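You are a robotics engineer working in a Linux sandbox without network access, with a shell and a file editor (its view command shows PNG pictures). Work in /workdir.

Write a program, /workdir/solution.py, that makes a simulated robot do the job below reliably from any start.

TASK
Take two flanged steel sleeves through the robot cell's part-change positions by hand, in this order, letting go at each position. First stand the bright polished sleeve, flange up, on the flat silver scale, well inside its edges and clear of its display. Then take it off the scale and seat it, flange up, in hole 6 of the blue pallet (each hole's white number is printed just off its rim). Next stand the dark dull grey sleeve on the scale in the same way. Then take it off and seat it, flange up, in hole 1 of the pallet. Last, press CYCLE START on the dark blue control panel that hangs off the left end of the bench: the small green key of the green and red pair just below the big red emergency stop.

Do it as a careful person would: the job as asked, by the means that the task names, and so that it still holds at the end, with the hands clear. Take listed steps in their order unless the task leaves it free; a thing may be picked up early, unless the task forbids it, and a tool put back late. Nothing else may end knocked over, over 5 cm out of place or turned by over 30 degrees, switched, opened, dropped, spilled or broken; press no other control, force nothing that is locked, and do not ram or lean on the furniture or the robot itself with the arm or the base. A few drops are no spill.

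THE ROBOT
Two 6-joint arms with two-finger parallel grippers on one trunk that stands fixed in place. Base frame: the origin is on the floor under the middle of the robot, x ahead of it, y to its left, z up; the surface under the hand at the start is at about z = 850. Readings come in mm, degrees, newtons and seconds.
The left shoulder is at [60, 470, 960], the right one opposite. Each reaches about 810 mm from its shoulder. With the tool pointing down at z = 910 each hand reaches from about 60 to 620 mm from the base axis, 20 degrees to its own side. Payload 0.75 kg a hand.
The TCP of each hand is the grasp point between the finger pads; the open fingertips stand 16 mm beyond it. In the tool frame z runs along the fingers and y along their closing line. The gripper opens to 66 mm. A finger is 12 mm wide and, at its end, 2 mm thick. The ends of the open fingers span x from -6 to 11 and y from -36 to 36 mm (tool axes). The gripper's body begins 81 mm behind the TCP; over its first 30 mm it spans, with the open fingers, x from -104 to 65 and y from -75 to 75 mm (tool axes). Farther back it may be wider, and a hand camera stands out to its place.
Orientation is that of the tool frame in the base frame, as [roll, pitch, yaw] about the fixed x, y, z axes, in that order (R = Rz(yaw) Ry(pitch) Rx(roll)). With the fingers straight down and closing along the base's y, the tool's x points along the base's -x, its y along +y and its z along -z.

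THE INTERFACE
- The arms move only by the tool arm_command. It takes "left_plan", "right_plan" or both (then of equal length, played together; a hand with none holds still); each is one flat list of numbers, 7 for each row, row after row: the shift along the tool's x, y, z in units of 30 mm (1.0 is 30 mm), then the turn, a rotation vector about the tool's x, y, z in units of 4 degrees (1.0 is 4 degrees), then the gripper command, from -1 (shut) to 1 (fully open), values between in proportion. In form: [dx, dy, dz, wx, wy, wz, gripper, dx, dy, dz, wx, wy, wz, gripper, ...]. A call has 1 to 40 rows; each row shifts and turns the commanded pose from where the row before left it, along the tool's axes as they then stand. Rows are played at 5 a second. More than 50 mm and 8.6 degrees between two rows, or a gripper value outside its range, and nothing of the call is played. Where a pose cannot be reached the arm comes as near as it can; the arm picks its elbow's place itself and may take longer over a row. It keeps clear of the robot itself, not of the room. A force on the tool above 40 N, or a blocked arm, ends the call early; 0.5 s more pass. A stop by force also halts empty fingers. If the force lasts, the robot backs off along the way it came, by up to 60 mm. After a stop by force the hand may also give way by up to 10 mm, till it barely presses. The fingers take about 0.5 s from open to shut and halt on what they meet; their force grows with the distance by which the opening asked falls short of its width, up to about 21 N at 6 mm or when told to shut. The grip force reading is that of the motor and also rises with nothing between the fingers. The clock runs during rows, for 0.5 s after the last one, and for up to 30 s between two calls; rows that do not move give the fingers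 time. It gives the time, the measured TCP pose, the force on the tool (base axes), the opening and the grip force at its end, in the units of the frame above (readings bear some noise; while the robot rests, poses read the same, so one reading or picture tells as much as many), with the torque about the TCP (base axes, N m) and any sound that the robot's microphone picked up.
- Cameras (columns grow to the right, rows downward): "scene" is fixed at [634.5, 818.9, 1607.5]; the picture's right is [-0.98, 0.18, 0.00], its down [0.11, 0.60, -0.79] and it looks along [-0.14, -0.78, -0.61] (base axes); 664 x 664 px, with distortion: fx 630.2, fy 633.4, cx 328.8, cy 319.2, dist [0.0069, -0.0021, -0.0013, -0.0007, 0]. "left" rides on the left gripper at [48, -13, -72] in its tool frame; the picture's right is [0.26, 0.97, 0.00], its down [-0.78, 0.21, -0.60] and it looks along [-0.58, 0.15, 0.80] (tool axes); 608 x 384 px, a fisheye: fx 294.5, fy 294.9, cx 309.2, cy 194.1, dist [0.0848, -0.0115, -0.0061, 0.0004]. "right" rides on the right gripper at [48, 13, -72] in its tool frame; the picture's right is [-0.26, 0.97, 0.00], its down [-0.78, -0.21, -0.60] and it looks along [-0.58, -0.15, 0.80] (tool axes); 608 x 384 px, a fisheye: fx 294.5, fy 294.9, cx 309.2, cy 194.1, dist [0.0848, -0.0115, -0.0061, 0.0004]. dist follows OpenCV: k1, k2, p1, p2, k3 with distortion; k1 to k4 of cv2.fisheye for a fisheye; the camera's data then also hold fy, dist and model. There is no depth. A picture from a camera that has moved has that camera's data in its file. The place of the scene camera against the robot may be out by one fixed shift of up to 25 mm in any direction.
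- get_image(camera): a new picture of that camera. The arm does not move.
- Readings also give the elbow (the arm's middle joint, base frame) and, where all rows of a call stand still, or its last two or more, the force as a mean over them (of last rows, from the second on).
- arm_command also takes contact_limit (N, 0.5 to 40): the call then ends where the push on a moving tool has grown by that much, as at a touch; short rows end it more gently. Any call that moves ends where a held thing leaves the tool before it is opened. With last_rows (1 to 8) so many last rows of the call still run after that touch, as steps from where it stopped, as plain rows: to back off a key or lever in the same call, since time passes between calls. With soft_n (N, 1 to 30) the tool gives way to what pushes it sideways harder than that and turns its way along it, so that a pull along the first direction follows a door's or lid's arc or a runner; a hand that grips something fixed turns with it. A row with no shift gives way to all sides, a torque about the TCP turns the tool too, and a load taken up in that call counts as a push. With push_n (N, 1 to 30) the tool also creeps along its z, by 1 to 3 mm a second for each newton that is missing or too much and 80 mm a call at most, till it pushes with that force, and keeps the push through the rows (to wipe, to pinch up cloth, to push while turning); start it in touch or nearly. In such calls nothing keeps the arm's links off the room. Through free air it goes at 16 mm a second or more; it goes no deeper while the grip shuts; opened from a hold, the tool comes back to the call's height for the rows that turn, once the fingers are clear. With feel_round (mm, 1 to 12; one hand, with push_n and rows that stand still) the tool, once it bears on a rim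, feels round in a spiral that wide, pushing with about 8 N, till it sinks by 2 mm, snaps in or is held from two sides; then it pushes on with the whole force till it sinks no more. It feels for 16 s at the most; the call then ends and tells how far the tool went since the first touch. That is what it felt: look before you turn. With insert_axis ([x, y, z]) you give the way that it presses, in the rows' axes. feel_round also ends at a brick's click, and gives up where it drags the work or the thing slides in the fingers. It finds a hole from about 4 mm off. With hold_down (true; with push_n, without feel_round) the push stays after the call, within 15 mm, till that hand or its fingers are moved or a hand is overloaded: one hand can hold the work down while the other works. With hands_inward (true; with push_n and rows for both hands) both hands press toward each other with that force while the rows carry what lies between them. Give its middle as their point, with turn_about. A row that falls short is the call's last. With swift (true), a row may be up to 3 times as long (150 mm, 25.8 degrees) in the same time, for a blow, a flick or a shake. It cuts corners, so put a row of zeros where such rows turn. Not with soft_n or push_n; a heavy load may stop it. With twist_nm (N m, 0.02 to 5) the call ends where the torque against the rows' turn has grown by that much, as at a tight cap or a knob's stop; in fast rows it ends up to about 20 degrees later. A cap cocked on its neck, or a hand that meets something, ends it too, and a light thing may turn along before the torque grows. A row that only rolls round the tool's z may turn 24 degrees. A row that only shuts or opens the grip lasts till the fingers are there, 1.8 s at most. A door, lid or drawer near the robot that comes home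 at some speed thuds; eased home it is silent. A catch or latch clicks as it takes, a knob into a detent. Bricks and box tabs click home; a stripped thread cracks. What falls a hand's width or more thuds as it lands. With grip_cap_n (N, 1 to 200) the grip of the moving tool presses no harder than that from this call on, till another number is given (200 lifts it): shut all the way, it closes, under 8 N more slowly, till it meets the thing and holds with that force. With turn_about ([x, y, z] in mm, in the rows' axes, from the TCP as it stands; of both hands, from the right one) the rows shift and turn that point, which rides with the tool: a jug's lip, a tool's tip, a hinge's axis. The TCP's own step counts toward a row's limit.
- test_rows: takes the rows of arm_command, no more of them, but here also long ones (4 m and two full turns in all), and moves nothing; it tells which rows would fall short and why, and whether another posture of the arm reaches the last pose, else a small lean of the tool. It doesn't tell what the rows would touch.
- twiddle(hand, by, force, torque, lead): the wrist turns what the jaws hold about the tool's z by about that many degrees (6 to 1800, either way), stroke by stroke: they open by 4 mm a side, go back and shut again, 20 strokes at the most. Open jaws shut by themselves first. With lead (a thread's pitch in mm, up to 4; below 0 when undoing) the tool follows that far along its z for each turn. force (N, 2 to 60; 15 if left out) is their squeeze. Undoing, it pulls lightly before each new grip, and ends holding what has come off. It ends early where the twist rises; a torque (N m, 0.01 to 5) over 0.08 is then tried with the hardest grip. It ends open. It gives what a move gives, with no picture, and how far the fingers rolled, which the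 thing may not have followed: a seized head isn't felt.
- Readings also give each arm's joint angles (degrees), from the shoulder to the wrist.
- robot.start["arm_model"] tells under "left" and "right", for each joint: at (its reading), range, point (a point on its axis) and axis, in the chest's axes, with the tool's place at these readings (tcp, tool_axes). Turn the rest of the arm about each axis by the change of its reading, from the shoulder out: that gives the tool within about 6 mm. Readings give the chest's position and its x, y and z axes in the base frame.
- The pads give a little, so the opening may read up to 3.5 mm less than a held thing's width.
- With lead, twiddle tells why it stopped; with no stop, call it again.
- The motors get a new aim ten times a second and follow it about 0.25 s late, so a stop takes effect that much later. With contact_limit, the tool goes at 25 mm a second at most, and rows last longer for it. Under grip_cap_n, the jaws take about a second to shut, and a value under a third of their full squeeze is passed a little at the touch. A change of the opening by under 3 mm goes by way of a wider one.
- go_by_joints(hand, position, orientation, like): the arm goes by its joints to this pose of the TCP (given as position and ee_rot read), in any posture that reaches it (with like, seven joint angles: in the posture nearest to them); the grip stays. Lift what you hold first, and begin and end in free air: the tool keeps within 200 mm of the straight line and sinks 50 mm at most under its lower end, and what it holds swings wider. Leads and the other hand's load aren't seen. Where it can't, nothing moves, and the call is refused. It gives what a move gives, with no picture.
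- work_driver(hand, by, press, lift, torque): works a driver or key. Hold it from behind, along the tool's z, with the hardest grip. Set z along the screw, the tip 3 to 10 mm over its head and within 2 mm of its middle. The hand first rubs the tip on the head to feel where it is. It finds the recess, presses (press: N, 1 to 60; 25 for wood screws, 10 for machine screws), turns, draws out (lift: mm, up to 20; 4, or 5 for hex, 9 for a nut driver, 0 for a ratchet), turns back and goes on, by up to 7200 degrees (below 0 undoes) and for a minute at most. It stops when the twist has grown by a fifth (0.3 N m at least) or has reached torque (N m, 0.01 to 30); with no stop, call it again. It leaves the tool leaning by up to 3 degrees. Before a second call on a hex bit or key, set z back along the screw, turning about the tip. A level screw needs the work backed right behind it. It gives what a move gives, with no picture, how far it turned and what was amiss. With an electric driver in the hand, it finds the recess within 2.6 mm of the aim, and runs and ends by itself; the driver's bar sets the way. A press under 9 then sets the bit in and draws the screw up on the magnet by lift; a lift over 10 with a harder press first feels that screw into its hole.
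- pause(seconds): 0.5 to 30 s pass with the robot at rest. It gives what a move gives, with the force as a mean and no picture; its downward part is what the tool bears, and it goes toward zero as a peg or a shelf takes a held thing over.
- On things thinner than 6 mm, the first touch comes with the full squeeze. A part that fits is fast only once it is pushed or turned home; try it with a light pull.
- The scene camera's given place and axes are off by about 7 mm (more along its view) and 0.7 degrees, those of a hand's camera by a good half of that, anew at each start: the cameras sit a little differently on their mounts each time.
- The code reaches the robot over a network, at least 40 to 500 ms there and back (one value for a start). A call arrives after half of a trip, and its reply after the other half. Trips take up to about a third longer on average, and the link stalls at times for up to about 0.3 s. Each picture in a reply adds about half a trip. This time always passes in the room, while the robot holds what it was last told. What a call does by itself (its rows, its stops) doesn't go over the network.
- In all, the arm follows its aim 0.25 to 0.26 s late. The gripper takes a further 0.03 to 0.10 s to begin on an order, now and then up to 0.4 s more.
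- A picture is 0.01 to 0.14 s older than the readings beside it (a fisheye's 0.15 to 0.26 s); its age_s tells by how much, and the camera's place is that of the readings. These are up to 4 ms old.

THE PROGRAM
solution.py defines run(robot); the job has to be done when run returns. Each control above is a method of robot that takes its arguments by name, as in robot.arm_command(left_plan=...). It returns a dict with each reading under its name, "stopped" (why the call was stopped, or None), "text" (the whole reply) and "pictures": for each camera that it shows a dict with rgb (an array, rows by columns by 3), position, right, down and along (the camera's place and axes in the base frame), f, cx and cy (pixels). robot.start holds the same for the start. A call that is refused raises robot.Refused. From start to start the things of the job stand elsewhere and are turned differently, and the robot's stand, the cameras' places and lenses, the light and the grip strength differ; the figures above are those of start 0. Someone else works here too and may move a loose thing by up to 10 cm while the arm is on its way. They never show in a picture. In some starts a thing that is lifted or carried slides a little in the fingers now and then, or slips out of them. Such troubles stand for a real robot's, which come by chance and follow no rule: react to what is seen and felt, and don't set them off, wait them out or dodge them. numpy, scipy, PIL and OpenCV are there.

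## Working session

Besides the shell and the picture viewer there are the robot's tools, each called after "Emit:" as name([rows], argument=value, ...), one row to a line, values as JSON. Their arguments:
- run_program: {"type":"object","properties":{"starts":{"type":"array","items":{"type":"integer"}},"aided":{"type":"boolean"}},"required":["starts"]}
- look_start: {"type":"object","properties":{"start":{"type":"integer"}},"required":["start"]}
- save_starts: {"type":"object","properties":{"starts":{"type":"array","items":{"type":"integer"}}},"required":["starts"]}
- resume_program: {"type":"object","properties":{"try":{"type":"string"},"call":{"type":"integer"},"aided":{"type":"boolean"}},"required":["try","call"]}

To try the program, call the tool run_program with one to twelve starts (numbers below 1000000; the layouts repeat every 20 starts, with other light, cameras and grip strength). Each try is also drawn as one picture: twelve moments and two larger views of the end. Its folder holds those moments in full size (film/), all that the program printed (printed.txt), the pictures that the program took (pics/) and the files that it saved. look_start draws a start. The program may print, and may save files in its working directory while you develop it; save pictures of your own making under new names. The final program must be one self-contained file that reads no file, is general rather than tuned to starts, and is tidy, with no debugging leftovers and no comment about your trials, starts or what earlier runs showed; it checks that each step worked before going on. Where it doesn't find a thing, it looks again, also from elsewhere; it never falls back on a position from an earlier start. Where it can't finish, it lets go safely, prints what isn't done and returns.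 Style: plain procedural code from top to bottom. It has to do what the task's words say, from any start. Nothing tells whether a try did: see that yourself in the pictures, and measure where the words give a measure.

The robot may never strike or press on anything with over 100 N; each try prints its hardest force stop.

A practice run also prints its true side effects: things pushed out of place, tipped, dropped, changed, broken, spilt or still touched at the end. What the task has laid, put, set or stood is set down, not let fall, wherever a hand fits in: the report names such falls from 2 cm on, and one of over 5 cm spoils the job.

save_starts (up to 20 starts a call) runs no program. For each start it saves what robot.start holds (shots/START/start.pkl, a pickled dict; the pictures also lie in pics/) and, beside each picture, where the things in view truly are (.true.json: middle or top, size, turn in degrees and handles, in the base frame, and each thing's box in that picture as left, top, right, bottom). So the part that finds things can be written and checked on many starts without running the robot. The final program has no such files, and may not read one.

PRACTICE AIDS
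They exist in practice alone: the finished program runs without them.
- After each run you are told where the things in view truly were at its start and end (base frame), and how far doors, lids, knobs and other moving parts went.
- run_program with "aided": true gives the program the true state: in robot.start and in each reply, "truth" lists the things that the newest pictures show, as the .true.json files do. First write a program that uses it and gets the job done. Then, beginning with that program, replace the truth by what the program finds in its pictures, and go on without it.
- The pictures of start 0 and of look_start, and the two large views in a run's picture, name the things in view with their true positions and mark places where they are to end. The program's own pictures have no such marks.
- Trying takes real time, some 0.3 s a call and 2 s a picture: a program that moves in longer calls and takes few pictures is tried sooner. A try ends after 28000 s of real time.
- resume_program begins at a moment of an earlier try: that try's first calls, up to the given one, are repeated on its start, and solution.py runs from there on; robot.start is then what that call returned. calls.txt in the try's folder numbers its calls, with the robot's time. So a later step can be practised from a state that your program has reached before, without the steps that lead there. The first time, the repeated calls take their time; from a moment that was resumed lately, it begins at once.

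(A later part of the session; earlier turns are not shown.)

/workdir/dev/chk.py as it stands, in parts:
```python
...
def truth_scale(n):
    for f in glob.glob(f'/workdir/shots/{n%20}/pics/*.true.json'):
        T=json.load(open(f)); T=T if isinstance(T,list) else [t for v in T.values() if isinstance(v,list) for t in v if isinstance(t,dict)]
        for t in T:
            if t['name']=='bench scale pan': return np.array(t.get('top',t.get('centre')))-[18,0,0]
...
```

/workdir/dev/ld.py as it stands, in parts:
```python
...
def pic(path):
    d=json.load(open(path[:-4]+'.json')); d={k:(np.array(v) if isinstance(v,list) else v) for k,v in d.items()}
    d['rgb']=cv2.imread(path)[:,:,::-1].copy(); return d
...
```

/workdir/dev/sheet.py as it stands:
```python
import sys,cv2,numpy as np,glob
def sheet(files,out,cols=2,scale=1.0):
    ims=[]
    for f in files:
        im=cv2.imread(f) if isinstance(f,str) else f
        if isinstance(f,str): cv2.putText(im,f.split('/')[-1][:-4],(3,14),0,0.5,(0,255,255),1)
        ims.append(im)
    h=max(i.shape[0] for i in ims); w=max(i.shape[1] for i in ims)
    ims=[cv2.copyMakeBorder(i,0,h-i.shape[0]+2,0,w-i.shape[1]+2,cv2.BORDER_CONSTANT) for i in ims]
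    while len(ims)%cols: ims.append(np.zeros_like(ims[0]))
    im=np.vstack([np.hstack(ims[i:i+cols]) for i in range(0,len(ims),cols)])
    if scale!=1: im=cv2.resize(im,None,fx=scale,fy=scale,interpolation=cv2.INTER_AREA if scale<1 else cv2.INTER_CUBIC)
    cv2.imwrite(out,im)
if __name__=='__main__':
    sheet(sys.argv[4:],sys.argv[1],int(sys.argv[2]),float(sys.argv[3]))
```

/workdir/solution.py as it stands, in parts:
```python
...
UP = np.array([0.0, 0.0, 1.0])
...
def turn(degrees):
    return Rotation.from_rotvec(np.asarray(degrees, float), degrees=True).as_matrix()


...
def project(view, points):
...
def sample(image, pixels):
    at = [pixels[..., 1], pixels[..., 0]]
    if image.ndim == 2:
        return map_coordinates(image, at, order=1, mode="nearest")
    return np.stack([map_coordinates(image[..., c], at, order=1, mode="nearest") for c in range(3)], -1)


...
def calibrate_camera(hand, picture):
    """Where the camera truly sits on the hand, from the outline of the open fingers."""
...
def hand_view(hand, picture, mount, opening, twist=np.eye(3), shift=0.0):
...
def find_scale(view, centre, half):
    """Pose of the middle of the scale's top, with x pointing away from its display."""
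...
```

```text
truly, at the end (base frame, mm): polished sleeve middle [293.0, -37.0, 889.0], turned -72.0 degrees; bench scale pan top [362.0, -190.0, 868.0], turned -90.0 degrees; pallet nest 6 top [294.0, -38.0, 858.0], turned -90.0 degrees; dull sleeve middle [374.0, 119.0, 889.0], turned -26.0 degrees; cycle start key middle [830.0, 374.0, 1118.0], slid to -0.0 (shut 0.0, open 2.0); bench scale tare button middle [258.0, -245.0, 869.0], slid to -0.0 (shut 0.0, open 2.0); path clear button middle [590.0, -488.0, 916.0], slid to -0.0 (shut 0.0, open 4.0); path selector middle [605.0, -435.0, 919.0], turned to 40.0 degrees (shut 0.0, open 120.0); fixture key middle [537.0, -240.0, 941.0], turned -90.0 degrees; touch pad five middle [585.0, -340.0, 911.0], slid to -0.0 (shut 0.0, open 5.0); plain spare fixture key middle [521.0, -240.0, 909.0], turned to 0.0 degrees (shut 0.0, open 80.0); bench scale middle [344.0, -190.0, 859.0], turned -90.0 degrees
truly, parts that move: cycle start key slides from 0 (shut) to 2 (open) mm: -0 at the start, -0 to 1.6 on the way, -0 at the end; bench scale tare button slides from 0 (shut) to 2 (open) mm: -0 at the start, -0 to -0 on the way, -0 at the end; path clear button slides from 0 (shut) to 4 (open) mm: -0 at the start, -0 to -0 on the way, -0 at the end; path selector turns from 0 (shut) to 120 (open) degrees: 40 at the start, 40 to 40 on the way, 40 at the end; touch pad five slides from 0 (shut) to 5 (open) mm: -0 at the start, -0 to -0 on the way, -0 at the end; plain spare fixture key turns from 0 (shut) to 80 (open) degrees: 0 at the start, 0 to 0 on the way, 0 at the end; touch pad one slides from 0 (shut) to 5 (open) mm: -0 at the start, -0 to -0 on the way, -0 at the end; touch pad three slides from 0 (shut) to 5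 (open) mm: -0 at the start, -0 to -0 on the way, -0 at the end

start 5024: the program ran to its end; ended at 946 s after 505 calls; force stops 0; side effects: none; picture: runs/036_start5024/film.png
truly, at the start (base frame, mm): polished sleeve middle [412.0, 131.0, 881.0], turned -147.0 degrees; bench scale pan top [368.0, -262.0, 868.0], turned -90.0 degrees; pallet nest 6 top [300.0, -110.0, 858.0], turned -90.0 degrees; dull sleeve middle [491.0, 14.0, 881.0], turned -54.0 degrees; pallet nest 1 top [380.0, 46.0, 858.0], turned -90.0 degrees; cycle start key middle [780.0, 374.0, 1118.0], slid to -0.0 (shut 0.0, open 2.0); bench scale tare button middle [264.0, -317.0, 869.0], slid to -0.0 (shut 0.0, open 2.0); path clear button middle [540.0, -488.0, 916.0], slid to -0.0 (shut 0.0, open 4.0); path selector middle [555.0, -435.0, 919.0], turned to 40.0 degrees (shut 0.0, open 120.0); fixture key middle [487.0, -240.0, 941.0], turned -90.0 degrees; touch pad five middle [535.0, -340.0, 911.0], slid to -0.0 (shut 0.0, open 5.0); bench scale middle [350.0, -262.0, 859.0], turned -90.0 degrees; fixture key ring middle [471.0, -240.0, 930.0], turned to 0.0 degrees (shut 0.0, open 360.0); fixture key switch middle [501.0, -240.0, 941.0], turned to -0.0 degrees (shut 0.0, open 90.0); plain spare fixture key middle [471.0, -240.0, 909.0], turned to 0.0 degrees (shut 0.0, open 80.0); touch pad six middle [655.0, -360.0, 991.0], slid to -0.0 (shut 0.0, open 5.0)
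truly, at the end (base frame, mm): polished sleeve middle [300.0, -109.0, 889.0], turned -168.0 degrees; bench scale pan top [368.0, -262.0, 868.0], turned -90.0 degrees; pallet nest 6 top [300.0, -110.0, 858.0], turned -90.0 degrees; dull sleeve middle [381.0, 45.0, 889.0], turned 48.0 degrees; pallet nest 1 top [380.0, 46.0, 858.0], turned -90.0 degrees; cycle start key middle [780.0, 374.0, 1118.0], slid to -0.0 (shut 0.0, open 2.0); bench scale tare button middle [264.0, -317.0, 869.0], slid to -0.0 (shut 0.0, open 2.0); path clear button middle [540.0, -488.0, 916.0], slid to -0.0 (shut 0.0, open 4.0); path selector middle [555.0, -435.0, 919.0], turned to 40.0 degrees (shut 0.0, open 120.0); fixture key middle [487.0, -240.0, 941.0], turned -90.0 degrees; touch pad five middle [535.0, -340.0, 911.0], slid to -0.0 (shut 0.0, open 5.0); bench scale middle [350.0, -262.0, 859.0], turned -90.0 degrees; plain spare fixture key middle [471.0, -240.0, 909.0], turned to 0.0 degrees (shut 0.0, open 80.0); touch pad six middle [655.0, -360.0, 991.0], slid to -0.0 (shut 0.0, open 5.0); touch pad three middle [585.0, -240.0, 961.0], slid to -0.0 (shut 0.0, open 5.0)
truly, parts that move: cycle start key slides from 0 (shut) to 2 (open) mm: -0 at the start, -0 to 1.6 on the way, -0 at the end; bench scale tare button slides from 0 (shut) to 2 (open) mm: -0 at the start, -0 to -0 on the way, -0 at the end; path clear button slides from 0 (shut) to 4 (open) mm: -0 at the start, -0 to -0 on the way, -0 at the end; path selector turns from 0 (shut) to 120 (open) degrees: 40 at the start, 40 to 40 on the way, 40 at the end; touch pad five slides from 0 (shut) to 5 (open) mm: -0 at the start, -0 to -0 on the way, -0 at the end; fixture key ring turns from 0 (shut) to 360 (open) degrees: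 0 at the start, 0 to 0 on the way, 0 at the end; fixture key switch turns from 0 (shut) to 90 (open) degrees: -0 at the start, -0 to -0 on the way, -0 at the end; plain spare fixture key turns from 0 (shut) to 80 (open) degrees: 0 at the start, 0 to 0 on the way, 0 at the end

start 5025: the program ran to its end; ended at 883 s after 532 calls; force stops 1, the hardest at 40 N; side effects: none; picture: runs/036_start5025/film.png
truly, at the start (base frame, mm): polished sleeve middle [534.0, 178.0, 881.0], turned -166.0 degrees; bench scale pan top [418.0, -195.0, 868.0], turned -90.0 degrees; pallet nest 6 top [350.0, -43.0, 858.0], turned -90.0 degrees; dull sleeve middle [616.0, 57.0, 881.0], turned 88.0 degrees; pallet nest 1 top [430.0, 113.0, 858.0], turned -90.0 degrees; cycle start key middle [830.0, 424.0, 1118.0], slid to -0.0 (shut 0.0, open 2.0); bench scale tare button middle [314.0, -250.0, 869.0], slid to -0.0 (shut 0.0, open 2.0); path clear button middle [590.0, -438.0, 916.0], slid to -0.0 (shut 0.0, open 4.0); path selector middle [605.0, -385.0, 919.0], turned to 40.0 degrees (shut 0.0, open 120.0); bench scale middle [400.0, -195.0, 859.0], turned -90.0 degrees; touch pad five middle [585.0, -290.0, 911.0], slid to -0.0 (shut 0.0, open 5.0); fixture key middle [537.0, -190.0, 941.0], turned -90.0 degrees; plain spare fixture key middle [521.0, -190.0, 909.0], turned to 0.0 degrees (shut 0.0, open 80.0)
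truly, at the end (base frame, mm): polished sleeve middle [352.0, -41.0, 889.0], turned 172.0 degrees; bench scale pan top [418.0, -195.0, 868.0], turned -90.0 degrees; pallet nest 6 top [350.0, -43.0, 858.0], turned -90.0 degrees; dull sleeve middle [430.0, 111.0, 889.0], turned 82.0 degrees; pallet nest 1 top [430.0, 113.0, 858.0], turned -90.0 degrees; cycle start key middle [830.0, 424.0, 1118.0], slid to -0.0 (shut 0.0, open 2.0); bench scale tare button middle [314.0, -250.0, 869.0], slid to -0.0 (shut 0.0, open 2.0); path clear button middle [590.0, -438.0, 916.0], slid to -0.0 (shut 0.0, open 4.0); path selector middle [605.0, -385.0, 919.0], turned to 40.0 degrees (shut 0.0, open 120.0); bench scale middle [400.0, -195.0, 859.0], turned -90.0 degrees; touch pad five middle [585.0, -290.0, 911.0], slid to -0.0 (shut 0.0, open 5.0); fixture key middle [537.0, -190.0, 941.0], turned -90.0 degrees; plain spare fixture key middle [521.0, -190.0, 909.0], turned to 0.0 degrees (shut 0.0, open 80.0)
truly, parts that move: cycle start key slides from 0 (shut) to 2 (open) mm: -0 at the start, -0 to 1.6 on the way, -0 at the end; bench scale tare button slides from 0 (shut) to 2 (open) mm: -0 at the start, -0 to -0 on the way, -0 at the end; path clear button slides from 0 (shut) to 4 (open) mm: -0 at the start, -0 to -0 on the way, -0 at the end; path selector turns from 0 (shut) to 120 (open) degrees: 40 at the start, 40 to 40 on the way, 40 at the end; touch pad five slides from 0 (shut) to 5 (open) mm: -0 at the start, -0 to -0 on the way, -0 at the end; plain spare fixture key turns from 0 (shut) to 80 (open) degrees: 0 at the start, 0 to 0 on the way, 0 at the end; touch pad one slides from 0 (shut) to 5 (open) mm: -0 at the start, -0 to -0 on the way, -0 at the end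; touch pad three slides from 0 (shut) to 5 (open) mm: -0 at the start, -0 to -0 on the way, -0 at the end

start 5026: the program ran to its end; ended at 724 s after 495 calls; force stops 0; side effects: none; picture: runs/036_start5026/film.png
truly, at the start (base frame, mm): polished sleeve middle [504.0, 175.0, 881.0], turned -140.0 degrees; bench scale pan top [418.0, -133.0, 868.0], turned -90.0 degrees; pallet nest 6 top [350.0, 19.0, 858.0], turned -90.0 degrees; dull sleeve middle [640.0, 67.0, 881.0], turned -180.0 degrees; pallet nest 1 top [430.0, 175.0, 858.0], turned -90.0 degrees; cycle start key middle [830.0, 374.0, 1118.0], slid to -0.0 (shut 0.0, open 2.0); path clear button middle [590.0, -488.0, 916.0], slid to -0.0 (shut 0.0, open 4.0); path selector middle [605.0, -435.0, 919.0], turned to 40.0 degrees (shut 0.0, open 120.0); fixture key middle [537.0, -240.0, 941.0], turned -90.0 degrees; touch pad five middle [585.0, -340.0, 911.0], slid to -0.0 (shut 0.0, open 5.0); fixture key switch middle [551.0, -240.0, 941.0], turned to -0.0 degrees (shut 0.0, open 90.0); bench scale tare button middle [314.0, -188.0, 869.0], slid to -0.0 (shut 0.0, open 2.0); plain spare fixture key middle [521.0, -240.0, 909.0], turned to 0.0 degrees (shut 0.0, open 80.0)
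truly, at the end (base frame, mm): polished sleeve middle [352.0, 20.0, 889.0], turned -162.0 degrees; bench scale pan top [418.0, -133.0, 868.0], turned -90.0 degrees; pallet nest 6 top [350.0, 19.0, 858.0], turned -90.0 degrees; dull sleeve middle [430.0, 175.0, 889.0], turned 167.0 degrees; pallet nest 1 top [430.0, 175.0, 858.0], turned -90.0 degrees; cycle start key middle [830.0, 374.0, 1118.0], slid to -0.0 (shut 0.0, open 2.0); path clear button middle [590.0, -488.0, 916.0], slid to -0.0 (shut 0.0, open 4.0); path selector middle [605.0, -435.0, 919.0], turned to 40.0 degrees (shut 0.0, open 120.0); fixture key middle [537.0, -240.0, 941.0], turned -90.0 degrees; touch pad five middle [585.0, -340.0, 911.0], slid to -0.0 (shut 0.0, open 5.0); bench scale tare button middle [314.0, -188.0, 869.0], slid to -0.0 (shut 0.0, open 2.0); fixture key switch middle [551.0, -240.0, 941.0], turned to -0.0 degrees (shut 0.0, open 90.0); plain spare fixture key middle [521.0, -240.0, 909.0], turned to 0.0 degrees (shut 0.0, open 80.0)
truly, parts that move: cycle start key slides from 0 (shut) to 2 (open) mm: -0 at the start, -0 to 1.6 on the way, -0 at the end; path clear button slides from 0 (shut) to 4 (open) mm: -0 at the start, -0 to -0 on the way, -0 at the end; path selector turns from 0 (shut) to 120 (open) degrees: 40 at the start, 40 to 40 on the way, 40 at the end; touch pad five slides from 0 (shut) to 5 (open) mm: -0 at the start, -0 to -0 on the way, -0 at the end; fixture key switch turns from 0 (shut) to 90 (open) degrees: -0 at the start, -0 to -0 on the way, -0 at the end; bench scale tare button slides from 0 (shut) to 2 (open) mm: -0 at the start, -0 to -0 on the way, -0 at the end; plain spare fixture key turns from 0 (shut) to 80 (open) degrees: 0 at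 the start, 0 to 0 on the way, 0 at the end; touch pad one slides from 0 (shut) to 5 (open) mm: -0 at the start, -0 to -0 on the way, -0 at the end

start 5027: the program ran to its end; ended at 697 s after 370 calls; force stops 2, the hardest at 40 N; side effects: none; picture: runs/036_start5027/film.png
truly, at the start (base frame, mm): polished sleeve middle [510.0, 114.0, 881.0], turned -44.0 degrees; bench scale pan top [418.0, -209.0, 868.0], turned -90.0 degrees; pallet nest 6 top [350.0, -57.0, 858.0], turned -90.0 degrees; dull sleeve middle [606.0, 79.0, 881.0], turned -146.0 degrees; pallet nest 1 top [430.0, 99.0, 858.0], turned -90.0 degrees; cycle start key middle [830.0, 324.0, 1118.0], slid to -0.0 (shut 0.0, open 2.0); bench scale tare button middle [314.0, -264.0, 869.0], slid to -0.0 (shut 0.0, open 2.0); fixture key middle [537.0, -290.0, 941.0], turned -90.0 degrees; fixture key switch middle [551.0, -290.0, 941.0], turned to -0.0 degrees (shut 0.0, open 90.0); plain spare fixture key middle [521.0, -290.0, 909.0], turned to 0.0 degrees (shut 0.0, open 80.0); path clear button middle [590.0, -538.0, 916.0], slid to -0.0 (shut 0.0, open 4.0); touch pad five middle [585.0, -390.0, 911.0], slid to -0.0 (shut 0.0, open 5.0); path selector middle [605.0, -485.0, 919.0], turned to 40.0 degrees (shut 0.0, open 120.0); bench scale middle [400.0, -209.0, 859.0], turned -90.0 degrees; touch pad three middle [635.0, -290.0, 961.0], slid to -0.0 (shut 0.0, open 5.0); touch pad six middle [705.0, -410.0, 991.0], slid to -0.0 (shut 0.0, open 5.0)
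truly, at the end (base frame, mm): polished sleeve middle [351.0, -56.0, 889.0], turned -64.0 degrees; bench scale pan top [418.0, -209.0, 868.0], turned -90.0 degrees; pallet nest 6 top [350.0, -57.0, 858.0], turned -90.0 degrees; dull sleeve middle [430.0, 99.0, 889.0], turned -157.0 degrees; pallet nest 1 top [430.0, 99.0, 858.0], turned -90.0 degrees; cycle start key middle [830.0, 324.0, 1118.0], slid to -0.0 (shut 0.0, open 2.0); bench scale tare button middle [314.0, -264.0, 869.0], slid to -0.0 (shut 0.0, open 2.0); fixture key middle [537.0, -290.0, 941.0], turned -90.0 degrees; fixture key switch middle [551.0, -290.0, 941.0], turned to -0.0 degrees (shut 0.0, open 90.0); plain spare fixture key middle [521.0, -290.0, 909.0], turned to 0.0 degrees (shut 0.0, open 80.0); path clear button middle [590.0, -538.0, 916.0], slid to -0.0 (shut 0.0, open 4.0); touch pad five middle [585.0, -390.0, 911.0], slid to -0.0 (shut 0.0, open 5.0); path selector middle [605.0, -485.0, 919.0], turned to 40.0 degrees (shut 0.0, open 120.0); bench scale middle [400.0, -209.0, 859.0], turned -90.0 degrees; touch pad three middle [635.0, -290.0, 961.0], slid to -0.0 (shut 0.0, open 5.0); touch pad six middle [705.0, -410.0, 991.0], slid to -0.0 (shut 0.0, open 5.0)
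truly, parts that move: cycle start key slides from 0 (shut) to 2 (open) mm: -0 at the start, -0 to 1.6 on the way, -0 at the end; bench scale tare button slides from 0 (shut) to 2 (open) mm: -0 at the start, -0 to -0 on the way, -0 at the end; fixture key switch turns from 0 (shut) to 90 (open) degrees: -0 at the start, -0 to -0 on the way, -0 at the end; plain spare fixture key turns from 0 (shut) to 80 (open) degrees: 0 at the start, 0 to 0 on the way, 0 at the end; path clear button slides from 0 (shut) to 4 (open) mm: -0 at the start, -0 to -0 on the way, -0 at the end; touch pad five slides from 0 (shut) to 5 (open) mm: -0 at the start, -0 to -0 on the way, -0 at the end; path selector turns from 0 (shut) to 120 (open) degrees: 40 at the start, 40 to 40 on the way, 40 at the end; touch pad three slides from 0 (shut) to 5 (open) mm: -0 at the start, -0 to -0 on the way, -0 at the end

start 5028: the program ran to its end; ended at 747 s after 432 calls; force stops 0; side effects: none; picture: runs/036_start5028/film.png
truly, at the start (base frame, mm): polished sleeve middle [428.0, 177.0, 881.0], turned 76.0 degrees; bench scale pan top [418.0, -254.0, 868.0], turned -90.0 degrees; pallet nest 6 top [350.0, -102.0, 858.0], turned -90.0 degrees; dull sleeve middle [618.0, -24.0, 881.0], turned 148.0 degrees; pallet nest 1 top [430.0, 54.0, 858.0], turned -90.0 degrees; cycle start key middle [830.0, 374.0, 1118.0], slid to -0.0 (shut 0.0, open 2.0); bench scale tare button middle [314.0, -309.0, 869.0], slid to -0.0 (shut 0.0, open 2.0); path clear button middle [590.0, -488.0, 916.0], slid to -0.0 (shut 0.0, open 4.0); bench scale middle [400.0, -254.0, 859.0], turned -90.0 degrees; path selector middle [605.0, -435.0, 919.0], turned to 40.0 degrees (shut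 0.0, open 120.0); fixture key middle [537.0, -240.0, 941.0], turned -90.0 degrees; touch pad five middle [585.0, -340.0, 911.0], slid to -0.0 (shut 0.0, open 5.0); plain spare fixture key middle [521.0, -240.0, 909.0], turned to 0.0 degrees (shut 0.0, open 80.0)
truly, at the end (base frame, mm): polished sleeve middle [348.0, -100.0, 889.0], turned 57.0 degrees; bench scale pan top [418.0, -254.0, 868.0], turned -90.0 degrees; pallet nest 6 top [350.0, -102.0, 858.0], turned -90.0 degrees; dull sleeve middle [431.0, 53.0, 889.0], turned 137.0 degrees; pallet nest 1 top [430.0, 54.0, 858.0], turned -90.0 degrees; cycle start key middle [830.0, 374.0, 1118.0], slid to -0.0 (shut 0.0, open 2.0); bench scale tare button middle [314.0, -309.0, 869.0], slid to -0.0 (shut 0.0, open 2.0); path clear button middle [590.0, -488.0, 916.0], slid to -0.0 (shut 0.0, open 4.0); bench scale middle [400.0, -254.0, 859.0], turned -90.0 degrees; path selector middle [605.0, -435.0, 919.0], turned to 40.0 degrees (shut 0.0, open 120.0); fixture key middle [537.0, -240.0, 941.0], turned -90.0 degrees; touch pad five middle [585.0, -340.0, 911.0], slid to -0.0 (shut 0.0, open 5.0); plain spare fixture key middle [521.0, -240.0, 909.0], turned to 0.0 degrees (shut 0.0, open 80.0)
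truly, parts that move: cycle start key slides from 0 (shut) to 2 (open) mm: -0 at the start, -0 to 1.6 on the way, -0 at the end; bench scale tare button slides from 0 (shut) to 2 (open) mm: -0 at the start, -0 to -0 on the way, -0 at the end; path clear button slides from 0 (shut) to 4 (open) mm: -0 at the start, -0 to -0 on the way, -0 at the end; path selector turns from 0 (shut) to 120 (open) degrees: 40 at the start, 40 to 40 on the way, 40 at the end; touch pad five slides from 0 (shut) to 5 (open) mm: -0 at the start, -0 to -0 on the way, -0 at the end; plain spare fixture key turns from 0 (shut) to 80 (open) degrees: 0 at the start, 0 to 0 on the way, 0 at the end; touch pad one slides from 0 (shut) to 5 (open) mm: -0 at the start, -0 to -0 on the way, -0 at the end; touch pad three slides from 0 (shut) to 5 (open) mm: -0 at the start, -0 to -0 on the way, -0 at the end

start 5029: the program ran to its end; ended at 1013 s after 560 calls; force stops 0; side effects: none; picture: runs/036_start5029/film.png
truly, at the start (base frame, mm): polished sleeve middle [380.0, 174.0, 889.0], turned -90.0 degrees; bench scale pan top [368.0, -134.0, 868.0], turned -90.0 degrees; pallet nest 6 top [300.0, 18.0, 858.0], turned -90.0 degrees; dull sleeve middle [489.0, 110.0, 881.0], turned 146.0 degrees; pallet nest 1 top [380.0, 174.0, 858.0], turned -90.0 degrees; cycle start key middle [780.0, 374.0, 1118.0], slid to -0.0 (shut 0.0, open 2.0); path clear button middle [540.0, -488.0, 916.0], slid to -0.0 (shut 0.0, open 4.0); path selector middle [555.0, -435.0, 919.0], turned to 40.0 degrees (shut 0.0, open 120.0); fixture key middle [487.0, -240.0, 941.0], turned -90.0 degrees; touch pad five middle [535.0, -340.0, 911.0], slid to -0.0 (shut 0.0, open 5.0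); fixture key ring middle [471.0, -240.0, 930.0], turned to 0.0 degrees (shut 0.0, open 360.0); fixture key switch middle [501.0, -240.0, 941.0], turned to -0.0 degrees (shut 0.0, open 90.0); plain spare fixture key middle [471.0, -240.0, 909.0], turned to 0.0 degrees (shut 0.0, open 80.0); parts pallet middle [340.0, 96.0, 865.0], turned -90.0 degrees; bench scale tare button middle [264.0, -189.0, 869.0], slid to -0.0 (shut 0.0, open 2.0); touch pad six middle [655.0, -360.0, 991.0], slid to -0.0 (shut 0.0, open 5.0)
truly, at the end (base frame, mm): polished sleeve middle [299.0, 20.0, 889.0], turned 46.0 degrees; bench scale pan top [368.0, -134.0, 868.0], turned -90.0 degrees; pallet nest 6 top [300.0, 18.0, 858.0], turned -90.0 degrees; dull sleeve middle [381.0, 172.0, 889.0], turned 138.0 degrees; pallet nest 1 top [380.0, 174.0, 858.0], turned -90.0 degrees; cycle start key middle [780.0, 374.0, 1118.0], slid to -0.0 (shut 0.0, open 2.0); path clear button middle [540.0, -488.0, 916.0], slid to -0.0 (shut 0.0, open 4.0); path selector middle [555.0, -435.0, 919.0], turned to 40.0 degrees (shut 0.0, open 120.0); touch pad five middle [535.0, -340.0, 911.0], slid to -0.0 (shut 0.0, open 5.0); fixture key middle [487.0, -240.0, 941.0], turned -90.0 degrees; fixture key ring middle [471.0, -240.0, 930.0], turned to 0.0 degrees (shut 0.0, open 360.0); fixture key switch middle [501.0, -240.0, 941.0], turned to -0.0 degrees (shut 0.0, open 90.0); plain spare fixture key middle [471.0, -240.0, 909.0], turned to 0.0 degrees (shut 0.0, open 80.0); bench scale tare button middle [264.0, -189.0, 869.0], slid to -0.0 (shut 0.0, open 2.0); touch pad six middle [655.0, -360.0, 991.0], slid to -0.0 (shut 0.0, open 5.0); touch pad three middle [585.0, -240.0, 961.0], slid to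 -0.0 (shut 0.0, open 5.0)
truly, parts that move: cycle start key slides from 0 (shut) to 2 (open) mm: -0 at the start, -0 to 1.6 on the way, -0 at the end; path clear button slides from 0 (shut) to 4 (open) mm: -0 at the start, -0 to -0 on the way, -0 at the end; path selector turns from 0 (shut) to 120 (open) degrees: 40 at the start, 40 to 40 on the way, 40 at the end; touch pad five slides from 0 (shut) to 5 (open) mm: -0 at the start, -0 to -0 on the way, -0 at the end; fixture key ring turns from 0 (shut) to 360 (open) degrees: 0 at the start, 0 to 0 on the way, 0 at the end; fixture key switch turns from 0 (shut) to 90 (open) degrees: -0 at the start, -0 to -0 on the way, -0 at the end; plain spare fixture key turns from 0 (shut) to 80 (open) degrees: 0 at the start, 0 to 0 on the way, 0 at the end; bench scale tare button slides from 0 (shut) to 2 (open) mm: -0 at the start, -0 to -0 on the way, -0 at the end

start 5033: the program ran to its end; ended at 638 s after 335 calls; force stops 0; side effects: none; picture: runs/036_start5033/film.png
truly, at the start (base frame, mm): polished sleeve middle [451.0, 168.0, 881.0], turned -34.0 degrees; bench scale pan top [368.0, -149.0, 868.0], turned -90.0 degrees; pallet nest 6 top [300.0, 3.0, 858.0], turned -90.0 degrees; dull sleeve middle [504.0, 81.0, 881.0], turned -107.0 degrees; pallet nest 1 top [380.0, 159.0, 858.0], turned -90.0 degrees; cycle start key middle [780.0, 374.0, 1118.0], slid to -0.0 (shut 0.0, open 2.0); path clear button middle [540.0, -488.0, 916.0], slid to -0.0 (shut 0.0, open 4.0); path selector middle [555.0, -435.0, 919.0], turned to 40.0 degrees (shut 0.0, open 120.0); fixture key middle [487.0, -240.0, 941.0], turned -90.0 degrees; touch pad five middle [535.0, -340.0, 911.0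], slid to -0.0 (shut 0.0, open 5.0); fixture key ring middle [471.0, -240.0, 930.0], turned to 0.0 degrees (shut 0.0, open 360.0); fixture key switch middle [501.0, -240.0, 941.0], turned to -0.0 degrees (shut 0.0, open 90.0); plain spare fixture key middle [471.0, -240.0, 909.0], turned to 0.0 degrees (shut 0.0, open 80.0); bench scale tare button middle [264.0, -204.0, 869.0], slid to -0.0 (shut 0.0, open 2.0); parts pallet middle [340.0, 81.0, 865.0], turned -90.0 degrees; touch pad six middle [655.0, -360.0, 991.0], slid to -0.0 (shut 0.0, open 5.0)
truly, at the end (base frame, mm): polished sleeve middle [301.0, 4.0, 889.0], turned -54.0 degrees; bench scale pan top [368.0, -149.0, 868.0], turned -90.0 degrees; pallet nest 6 top [300.0, 3.0, 858.0], turned -90.0 degrees; dull sleeve middle [382.0, 158.0, 889.0], turned -111.0 degrees; pallet nest 1 top [380.0, 159.0, 858.0], turned -90.0 degrees; cycle start key middle [780.0, 374.0, 1118.0], slid to -0.0 (shut 0.0, open 2.0); path clear button middle [540.0, -488.0, 916.0], slid to -0.0 (shut 0.0, open 4.0); path selector middle [555.0, -435.0, 919.0], turned to 40.0 degrees (shut 0.0, open 120.0); fixture key middle [487.0, -240.0, 941.0], turned -90.0 degrees; touch pad five middle [535.0, -340.0, 911.0], slid to -0.0 (shut 0.0, open 5.0); plain spare fixture key middle [471.0, -240.0, 909.0], turned to 0.0 degrees (shut 0.0, open 80.0); bench scale tare button middle [264.0, -204.0, 869.0], slid to -0.0 (shut 0.0, open 2.0); touch pad six middle [655.0, -360.0, 991.0], slid to -0.0 (shut 0.0, open 5.0); touch pad three middle [585.0, -240.0, 961.0], slid to -0.0 (shut 0.0, open 5.0); bench scale middle [350.0, -149.0, 859.0], turned -90.0 degrees
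truly, parts that move: cycle start key slides from 0 (shut) to 2 (open) mm: -0 at the start, -0 to 1.6 on the way, -0 at the end; path clear button slides from 0 (shut) to 4 (open) mm: -0 at the start, -0 to -0 on the way, -0 at the end; path selector turns from 0 (shut) to 120 (open) degrees: 40 at the start, 40 to 40 on the way, 40 at the end; touch pad five slides from 0 (shut) to 5 (open) mm: -0 at the start, -0 to -0 on the way, -0 at the end; fixture key ring turns from 0 (shut) to 360 (open) degrees: 0 at the start, 0 to 0 on the way, 0 at the end; fixture key switch turns from 0 (shut) to 90 (open) degrees: -0 at the start, -0 to -0 on the way, -0 at the end; plain spare fixture key turns from 0 (shut) to 80 (open) degrees: 0 at the start, 0 to 0 on the way, 0 at the end; bench scale tare button slides from 0 (shut) to 2 (open) mm: -0 at the start, -0 to -0 on the way, -0 at the end

start 5034: the program ran to its end; ended at 495 s after 299 calls; force stops 1, the hardest at 40 N; side effects: none; picture: runs/036_start5034/film.png
truly, at the start (base frame, mm): polished sleeve middle [380.0, 197.0, 889.0], turned -90.0 degrees; bench scale pan top [368.0, -111.0, 868.0], turned -90.0 degrees; pallet nest 6 top [300.0, 41.0, 858.0], turned -90.0 degrees; dull sleeve middle [561.0, 39.0, 881.0], turned 179.0 degrees; pallet nest 1 top [380.0, 197.0, 858.0], turned -90.0 degrees; cycle start key middle [780.0, 424.0, 1118.0], slid to -0.0 (shut 0.0, open 2.0); path clear button middle [540.0, -438.0, 916.0], slid to -0.0 (shut 0.0, open 4.0); path selector middle [555.0, -385.0, 919.0], turned to 40.0 degrees (shut 0.0, open 120.0); touch pad five middle [535.0, -290.0, 911.0], slid to -0.0 (shut 0.0, open 5.0); fixture key middle [487.0, -190.0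, 941.0], turned -90.0 degrees; fixture key ring middle [471.0, -190.0, 930.0], turned to 0.0 degrees (shut 0.0, open 360.0); fixture key switch middle [501.0, -190.0, 941.0], turned to -0.0 degrees (shut 0.0, open 90.0); plain spare fixture key middle [471.0, -190.0, 909.0], turned to 0.0 degrees (shut 0.0, open 80.0); parts pallet middle [340.0, 119.0, 865.0], turned -90.0 degrees; bench scale tare button middle [264.0, -166.0, 869.0], slid to -0.0 (shut 0.0, open 2.0); touch pad six middle [655.0, -310.0, 991.0], slid to -0.0 (shut 0.0, open 5.0)
truly, at the end (base frame, mm): polished sleeve middle [301.0, 43.0, 889.0], turned -100.0 degrees; bench scale pan top [368.0, -111.0, 868.0], turned -90.0 degrees; pallet nest 6 top [300.0, 41.0, 858.0], turned -90.0 degrees; dull sleeve middle [380.0, 195.0, 889.0], turned 169.0 degrees; pallet nest 1 top [380.0, 197.0, 858.0], turned -90.0 degrees; cycle start key middle [780.0, 424.0, 1118.0], slid to -0.0 (shut 0.0, open 2.0); path clear button middle [540.0, -438.0, 916.0], slid to -0.0 (shut 0.0, open 4.0); path selector middle [555.0, -385.0, 919.0], turned to 40.0 degrees (shut 0.0, open 120.0); touch pad five middle [535.0, -290.0, 911.0], slid to -0.0 (shut 0.0, open 5.0); fixture key middle [487.0, -190.0, 941.0], turned -90.0 degrees; fixture key ring middle [471.0, -190.0, 930.0], turned to 0.0 degrees (shut 0.0, open 360.0); fixture key switch middle [501.0, -190.0, 941.0], turned to -0.0 degrees (shut 0.0, open 90.0); plain spare fixture key middle [471.0, -190.0, 909.0], turned to 0.0 degrees (shut 0.0, open 80.0); bench scale tare button middle [264.0, -166.0, 869.0], slid to -0.0 (shut 0.0, open 2.0); touch pad six middle [655.0, -310.0, 991.0], slid to -0.0 (shut 0.0, open 5.0); touch pad three middle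 [585.0, -190.0, 961.0], slid to -0.0 (shut 0.0, open 5.0)
truly, parts that move: cycle start key slides from 0 (shut) to 2 (open) mm: -0 at the start, -0 to 1.6 on the way, -0 at the end; path clear button slides from 0 (shut) to 4 (open) mm: -0 at the start, -0 to -0 on the way, -0 at the end; path selector turns from 0 (shut) to 120 (open) degrees: 40 at the start, 40 to 40 on the way, 40 at the end; touch pad five slides from 0 (shut) to 5 (open) mm: -0 at the start, -0 to -0 on the way, -0 at the end; fixture key ring turns from 0 (shut) to 360 (open) degrees: 0 at the start, 0 to 0 on the way, 0 at the end; fixture key switch turns from 0 (shut) to 90 (open) degrees: -0 at the start, -0 to -0 on the way, -0 at the end; plain spare fixture key turns from 0 (shut) to 80 (open) degrees: 0 at the start, 0 to 0 on the way, 0 at the end; bench scale tare button slides from 0 (shut) to 2 (open) mm: -0 at the start, -0 to -0 on the way, -0 at the end
```

```bash
cd /workdir; ls runs/036_start5020/pics | grep png | tr '\n' ' '; sed -n 378,440p solution.py; python3 - <<'EOF'
import sys,glob; sys.path.insert(0,'/workdir/dev')
from sheet import sheet
F=sorted(glob.glob('/workdir/runs/036_start5020/pics/*.png'),key=lambda f:int(f.split('/')[-1].split('_')[0]))
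F=[f for f in F if 'scene' not in f and '/000_' not in f]
sheet(F[:9],'/workdir/dev/z.png',3,0.75)
EOF
```

```text
000_left.png 000_right.png 000_scene.png 001_scene.png 005_right.png 010_right.png 012_right.png 015_right.png 017_right.png 021_right.png 024_right.png 028_right.png 032_right.png 
SCALE_HALF = np.array([108.0, 83.2])
SCALE_TOP, SCALE_CORNER = 18.0, 16.0
DISPLAY_CENTRE = np.array([-88.0, 0.0, 0.0])


def warmth(view):
    rgb = view["rgb"]
    return (rgb[..., 0] - rgb[..., 2]) / (rgb[..., 0] + rgb[..., 2] + 60)


def scale_template(x, y):
    outside = np.linalg.norm(np.maximum(np.abs(np.stack([x, y], -1)) - SCALE_HALF + 20, 0), axis=-1) - 20
    return np.where(outside < -30, 0.5, np.where(outside < 0, 1.0, np.where(outside < 24, -1.0, 0.0)))


def scale_model():
    corners = np.c_[SCALE_HALF * [[1, -1], [1, 1], [-1, 1], [-1, -1]], np.zeros(4)]
    parts = []
    for a, b in zip(corners, np.roll(corners, -1, 0)):
        along = SCALE_CORNER * unit(b - a)
        parts.append(segment(a + along, b - along, 45, 0, 1))
        points, tangents = ring(SCALE_CORNER, 28)
        keep = (points[:, :2] * a[:2] > 1).all(1)
        parts.append((points[keep] + a - SCALE_CORNER * np.sign(a), tangents[keep]))
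    points, tangents = joined(parts)
    return points, tangents, np.zeros(len(points))


def fit_scale(view, p, R):
    pixels_per_mm = view["f"] / max(np.linalg.norm(p - view["p"]), 150)
    reaches = [max(2.0, mm * pixels_per_mm) for mm in (7, 5, 3, 2, 1)]
    return fit_edges(view, view["rgb"], scale_model(), p, R, (15, 15, 3, 1.5, 1.5, 4), reaches, 6)


def display_greenness(view, p, R):
    patch = np.mgrid[-9:10:2, -26:27:2, 0:1].reshape(3, -1).T + DISPLAY_CENTRE
    greenness = []
    for points in (patch, patch + [30, 0, 0]):
        pixels = project(view, points @ R.T + p)
        if sample(view["free"], pixels).mean() < 0.7:
            return 0.0
        r, g, b = sample(view["rgb"], pixels).T
        greenness.append(np.median((2 * g - r - b) / (2 * g + r + b + 40)))
    return greenness[0] - greenness[1]


def find_scale(view, centre, half):
    """Pose of the middle of the scale's top, with x pointing away from its display."""
    image, free, grid = top_view(view, warmth(view), centre, half + 135, 3.0)
    wood = np.percentile(image[free > 0.5], 85) if free.any() else 0.0
    grey = np.clip(np.minimum(wood - 0.09 - image, image + 0.17) * 25, -1, 1).astype(np.float32)
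    match, row, column, angle = best_placing(grey * free, scale_template, 171, 3.0, range(-90, 90, 4))
    fit = fit_scale(view, grid[row, column], turn(angle * UP))
    fit["match"] = match
    reversed_R = fit["R"] @ turn(180 * UP)
    fit["display"] = display_greenness(view, fit["p"], fit["R"]) - display_greenness(view, fit["p"], reversed_R)
    if fit["display"] < 0:
        fit["display"], fit["R"] = -fit["display"], reversed_R
    return fit


# The panel's frame lies on the face of the start key: x into the panel, y to the left, z up.
```

View /workdir/dev/z.png

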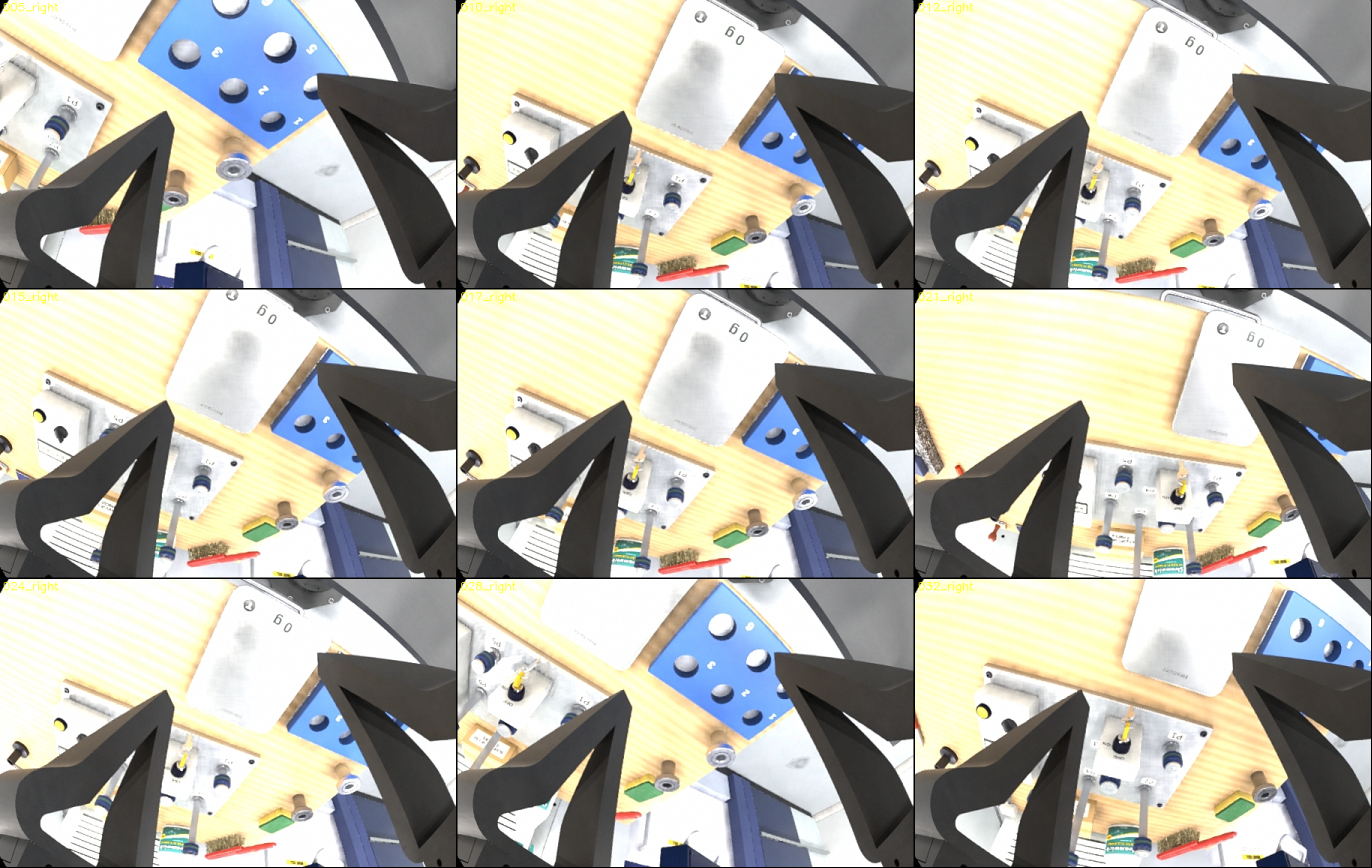

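```bash
cd /workdir && cat dev/ld.py dev/chk.py | head -70
```

```text
import json,cv2,numpy as np,glob,pickle
def pic(path):
    d=json.load(open(path[:-4]+'.json')); d={k:(np.array(v) if isinstance(v,list) else v) for k,v in d.items()}
    d['rgb']=cv2.imread(path)[:,:,::-1].copy(); return d
def draw(im,uv,col,s=1,closed=True):
    cv2.polylines(im,[np.round(((uv+0.5)*s-0.5)*16).astype(np.int32)],closed,col,1,cv2.LINE_AA,4)
def dots(im,uv,col,s=1):
    for u in uv: cv2.circle(im,tuple(np.round(((u+0.5)*s-0.5)*16).astype(int).tolist()),16,col,-1,cv2.LINE_AA,4)
def big(p,s,gamma=0.7):
    return cv2.resize((255*(p['rgb'][:,:,::-1]/255.)**gamma).astype(np.uint8),None,fx=s,fy=s,interpolation=cv2.INTER_CUBIC)
np.set_printoptions(suppress=True,linewidth=200,precision=1)
import sys,glob,json,os; sys.path[:0]=['/workdir/dev','/workdir']
from ld import *; from sheet import sheet
from solution import *
from multiprocessing import Pool
def truth_scale(n):
    for f in glob.glob(f'/workdir/shots/{n%20}/pics/*.true.json'):
        T=json.load(open(f)); T=T if isinstance(T,list) else [t for v in T.values() if isinstance(v,list) for t in v if isinstance(t,dict)]
        for t in T:
            if t['name']=='bench scale pan': return np.array(t.get('top',t.get('centre')))-[18,0,0]
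def one(d):
    S=truth_scale(int(d.split('start')[1])); out=[]
    mounts={h:calibrate_camera(h,pic(f'{d}/pics/000_{h}.png')) for h in SIDE}
    for f in sorted(glob.glob(d+'/pics/*.png')):
        h=f[:-4].split('_')[-1]
        if h=='scene' or '/000_' in f: continue
        v=hand_view(h,pic(f),mounts[h],66)
        ahead=v['tool_p']+v['tool_R'][:,2]*70
        if np.abs(ahead-S-[18,0,0])[:2].max()>75 or not 95<v['tool_p'][2]-S[2]<175: continue
        fl=[x for x in find_flanges(v,S+[18,0,62],70,(-8,0,8),2) if upright(x)]
        if not fl or np.linalg.norm(fl[0]['p']-v['tool_p'])<55: continue
        x=fl[0]; bright=flange_brightness(v,x); correct=dict(twist=np.eye(3),R=np.eye(3)); correct_twist(correct,v,righting(x['R'][:,2]),[x]); hide_sleeve(v,x['p'],x['R'])
        s=clearest([fit_scale(v,np.array([S[0],S[1],x['p'][2]-62])+g,np.eye(3)) for g in level_grid(24,8)])
        if not well_seen(s,0.6,17): continue
        o=(x['p']-s['p'])@s['R']-[18,0,0]
        out.append((int(os.path.basename(f)[:3]),h,o,bright,f,project(v,x['p'])))
    return out
if __name__=='__main__':
    ims=[]
    for d,out in zip(sys.argv[1:],Pool(8).map(one,sys.argv[1:])):
        groups=[]
        for r in out:
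            if not groups or r[0]-groups[-1][-1][0]>45: groups.append([])
            groups[-1].append(r)
        print(d[-4:],' | '.join('call %d %s off %+.0f %+.0f h %.0f grey %.0f'%(g[0][0],g[0][1][0],*g[0][2],g[0][3]) for g in groups))
        for g in groups:
            im=cv2.resize(cv2.imread(g[0][4]),None,fx=0.5,fy=0.5,interpolation=cv2.INTER_AREA); cv2.putText(im,f'{d[-4:]} {g[0][0]}',(3,14),0,0.5,(0,255,255),1); ims.append(im)
    sheet(ims,'/workdir/dev/z.png',4)
```

```bash
cd /workdir && cat > dev/t34.py <<'EOF'
import os; os.environ['OMP_NUM_THREADS']='1'
import sys,glob,json,pickle; sys.path[:0]=['/workdir/dev','/workdir']
from ld import *; from sheet import sheet
from solution import *
from chk import truth_scale
from multiprocessing import Pool
cv2.setNumThreads(1)
def one(d):
    n=int(d.split('start')[1]); S=truth_scale(n)
    F=sorted(glob.glob(d+'/pics/*_right.png'),key=lambda f:int(f.split('/')[-1].split('_')[0]))
    if len(F)<3 or '/000_' not in F[0]: return None
    mount=calibrate_camera('right',pic(F[0]))
    v=hand_view('right',pic(F[2]),mount,66)
    if not 200<v['tool_p'][2]-S[2]<300: return None
    f=find_scale(v,S,130)
    R=f['R'] if f['R'][0,0]>0 else f['R']@turn(180*UP)
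    x,y=np.mgrid[-115:116,-90:91]
    px=project(v,np.stack([x,y,0*x],-1)@R.T+f['p'])
    return dict(d=d,n=n,file=F[2],p=f['p'],R=R,share=f['share'],seen=f['seen'],match=f['match'],display=f['display']*np.sign(f['R'][0,0]),top=sample(v['rgb'],px),free=sample(v['free'],px),mount=mount,S=S)
if __name__=='__main__':
    D={}
    for d in sorted(glob.glob('runs/01[3-9]_*')+glob.glob('runs/0[23]*')): D[int(d.split('start')[1])]=d
    with Pool(2) as P: out=[o for o in P.map(one,list(D.values())) if o]
    pickle.dump(out,open('dev/scales.pkl','wb'))
    out.sort(key=lambda o:o['display'])
    print(len(out))
    for o in out[:16]: print(o['n'],'disp %.3f sh %.2f n %d m %.2f'%(o['display'],o['share'],o['seen'],o['match']),o['top'][130:200,30:150].mean((0,1)))
    print('min share',sorted((round(o['share'],2),o['n']) for o in out)[:6]); print('min match',sorted((round(float(o['match']),2),o['n']) for o in out)[:6])
    ims=[o['top'][:,:,::-1].clip(0,255).astype(np.uint8).copy() for o in out[:14]+out[-7:]]
    sheet(ims,'/workdir/dev/z.png',7)
EOF
time python3 dev/t34.py
```

```text
96
5020 disp 0.000 sh 0.94 n 188 m 0.78 [217.6 219.3 219.9]
9 disp 0.022 sh 0.93 n 188 m 0.79 [118.3 124.8 128.5]
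5013 disp 0.023 sh 0.98 n 166 m 0.77 [107.3 118.9 124.6]
29 disp 0.023 sh 0.96 n 180 m 0.77 [128.1 134.3 137.7]
5010 disp 0.023 sh 0.99 n 158 m 0.72 [125.7 128.  128.1]
5029 disp 0.024 sh 0.94 n 191 m 0.82 [ 94.3 104.5 109.9]
129 disp 0.025 sh 0.93 n 182 m 0.77 [122.7 125.9 128.8]
116 disp 0.025 sh 0.96 n 164 m 0.77 [101.  108.1 111.7]
56 disp 0.025 sh 0.95 n 187 m 0.83 [112.1 116.4 118.3]
59 disp 0.025 sh 0.96 n 191 m 0.70 [125.5 129.8 133.7]
230 disp 0.025 sh 0.98 n 169 m 0.72 [ 96.9 105.1 110.5]
113 disp 0.025 sh 0.96 n 166 m 0.76 [112.6 117.2 120.2]
119 disp 0.026 sh 0.95 n 190 m 0.71 [132.1 145.6 154.9]
5006 disp 0.026 sh 0.96 n 194 m 0.83 [ 89.9  98.3 101. ]
34 disp 0.026 sh 0.95 n 192 m 0.81 [110.9 118.4 117.9]
76 disp 0.027 sh 0.92 n 189 m 0.82 [122.1 127.1 127.8]
min share [(np.float64(0.88), 5017), (np.float64(0.91), 22), (np.float64(0.91), 123), (np.float64(0.92), 76), (np.float64(0.92), 142), (np.float64(0.92), 200)]
min match [(0.67, 22), (0.69, 99), (0.69, 130), (0.7, 59), (0.71, 79), (0.71, 119)]
real	0m37.200s
user	0m54.705s
sys	0m1.315s
```

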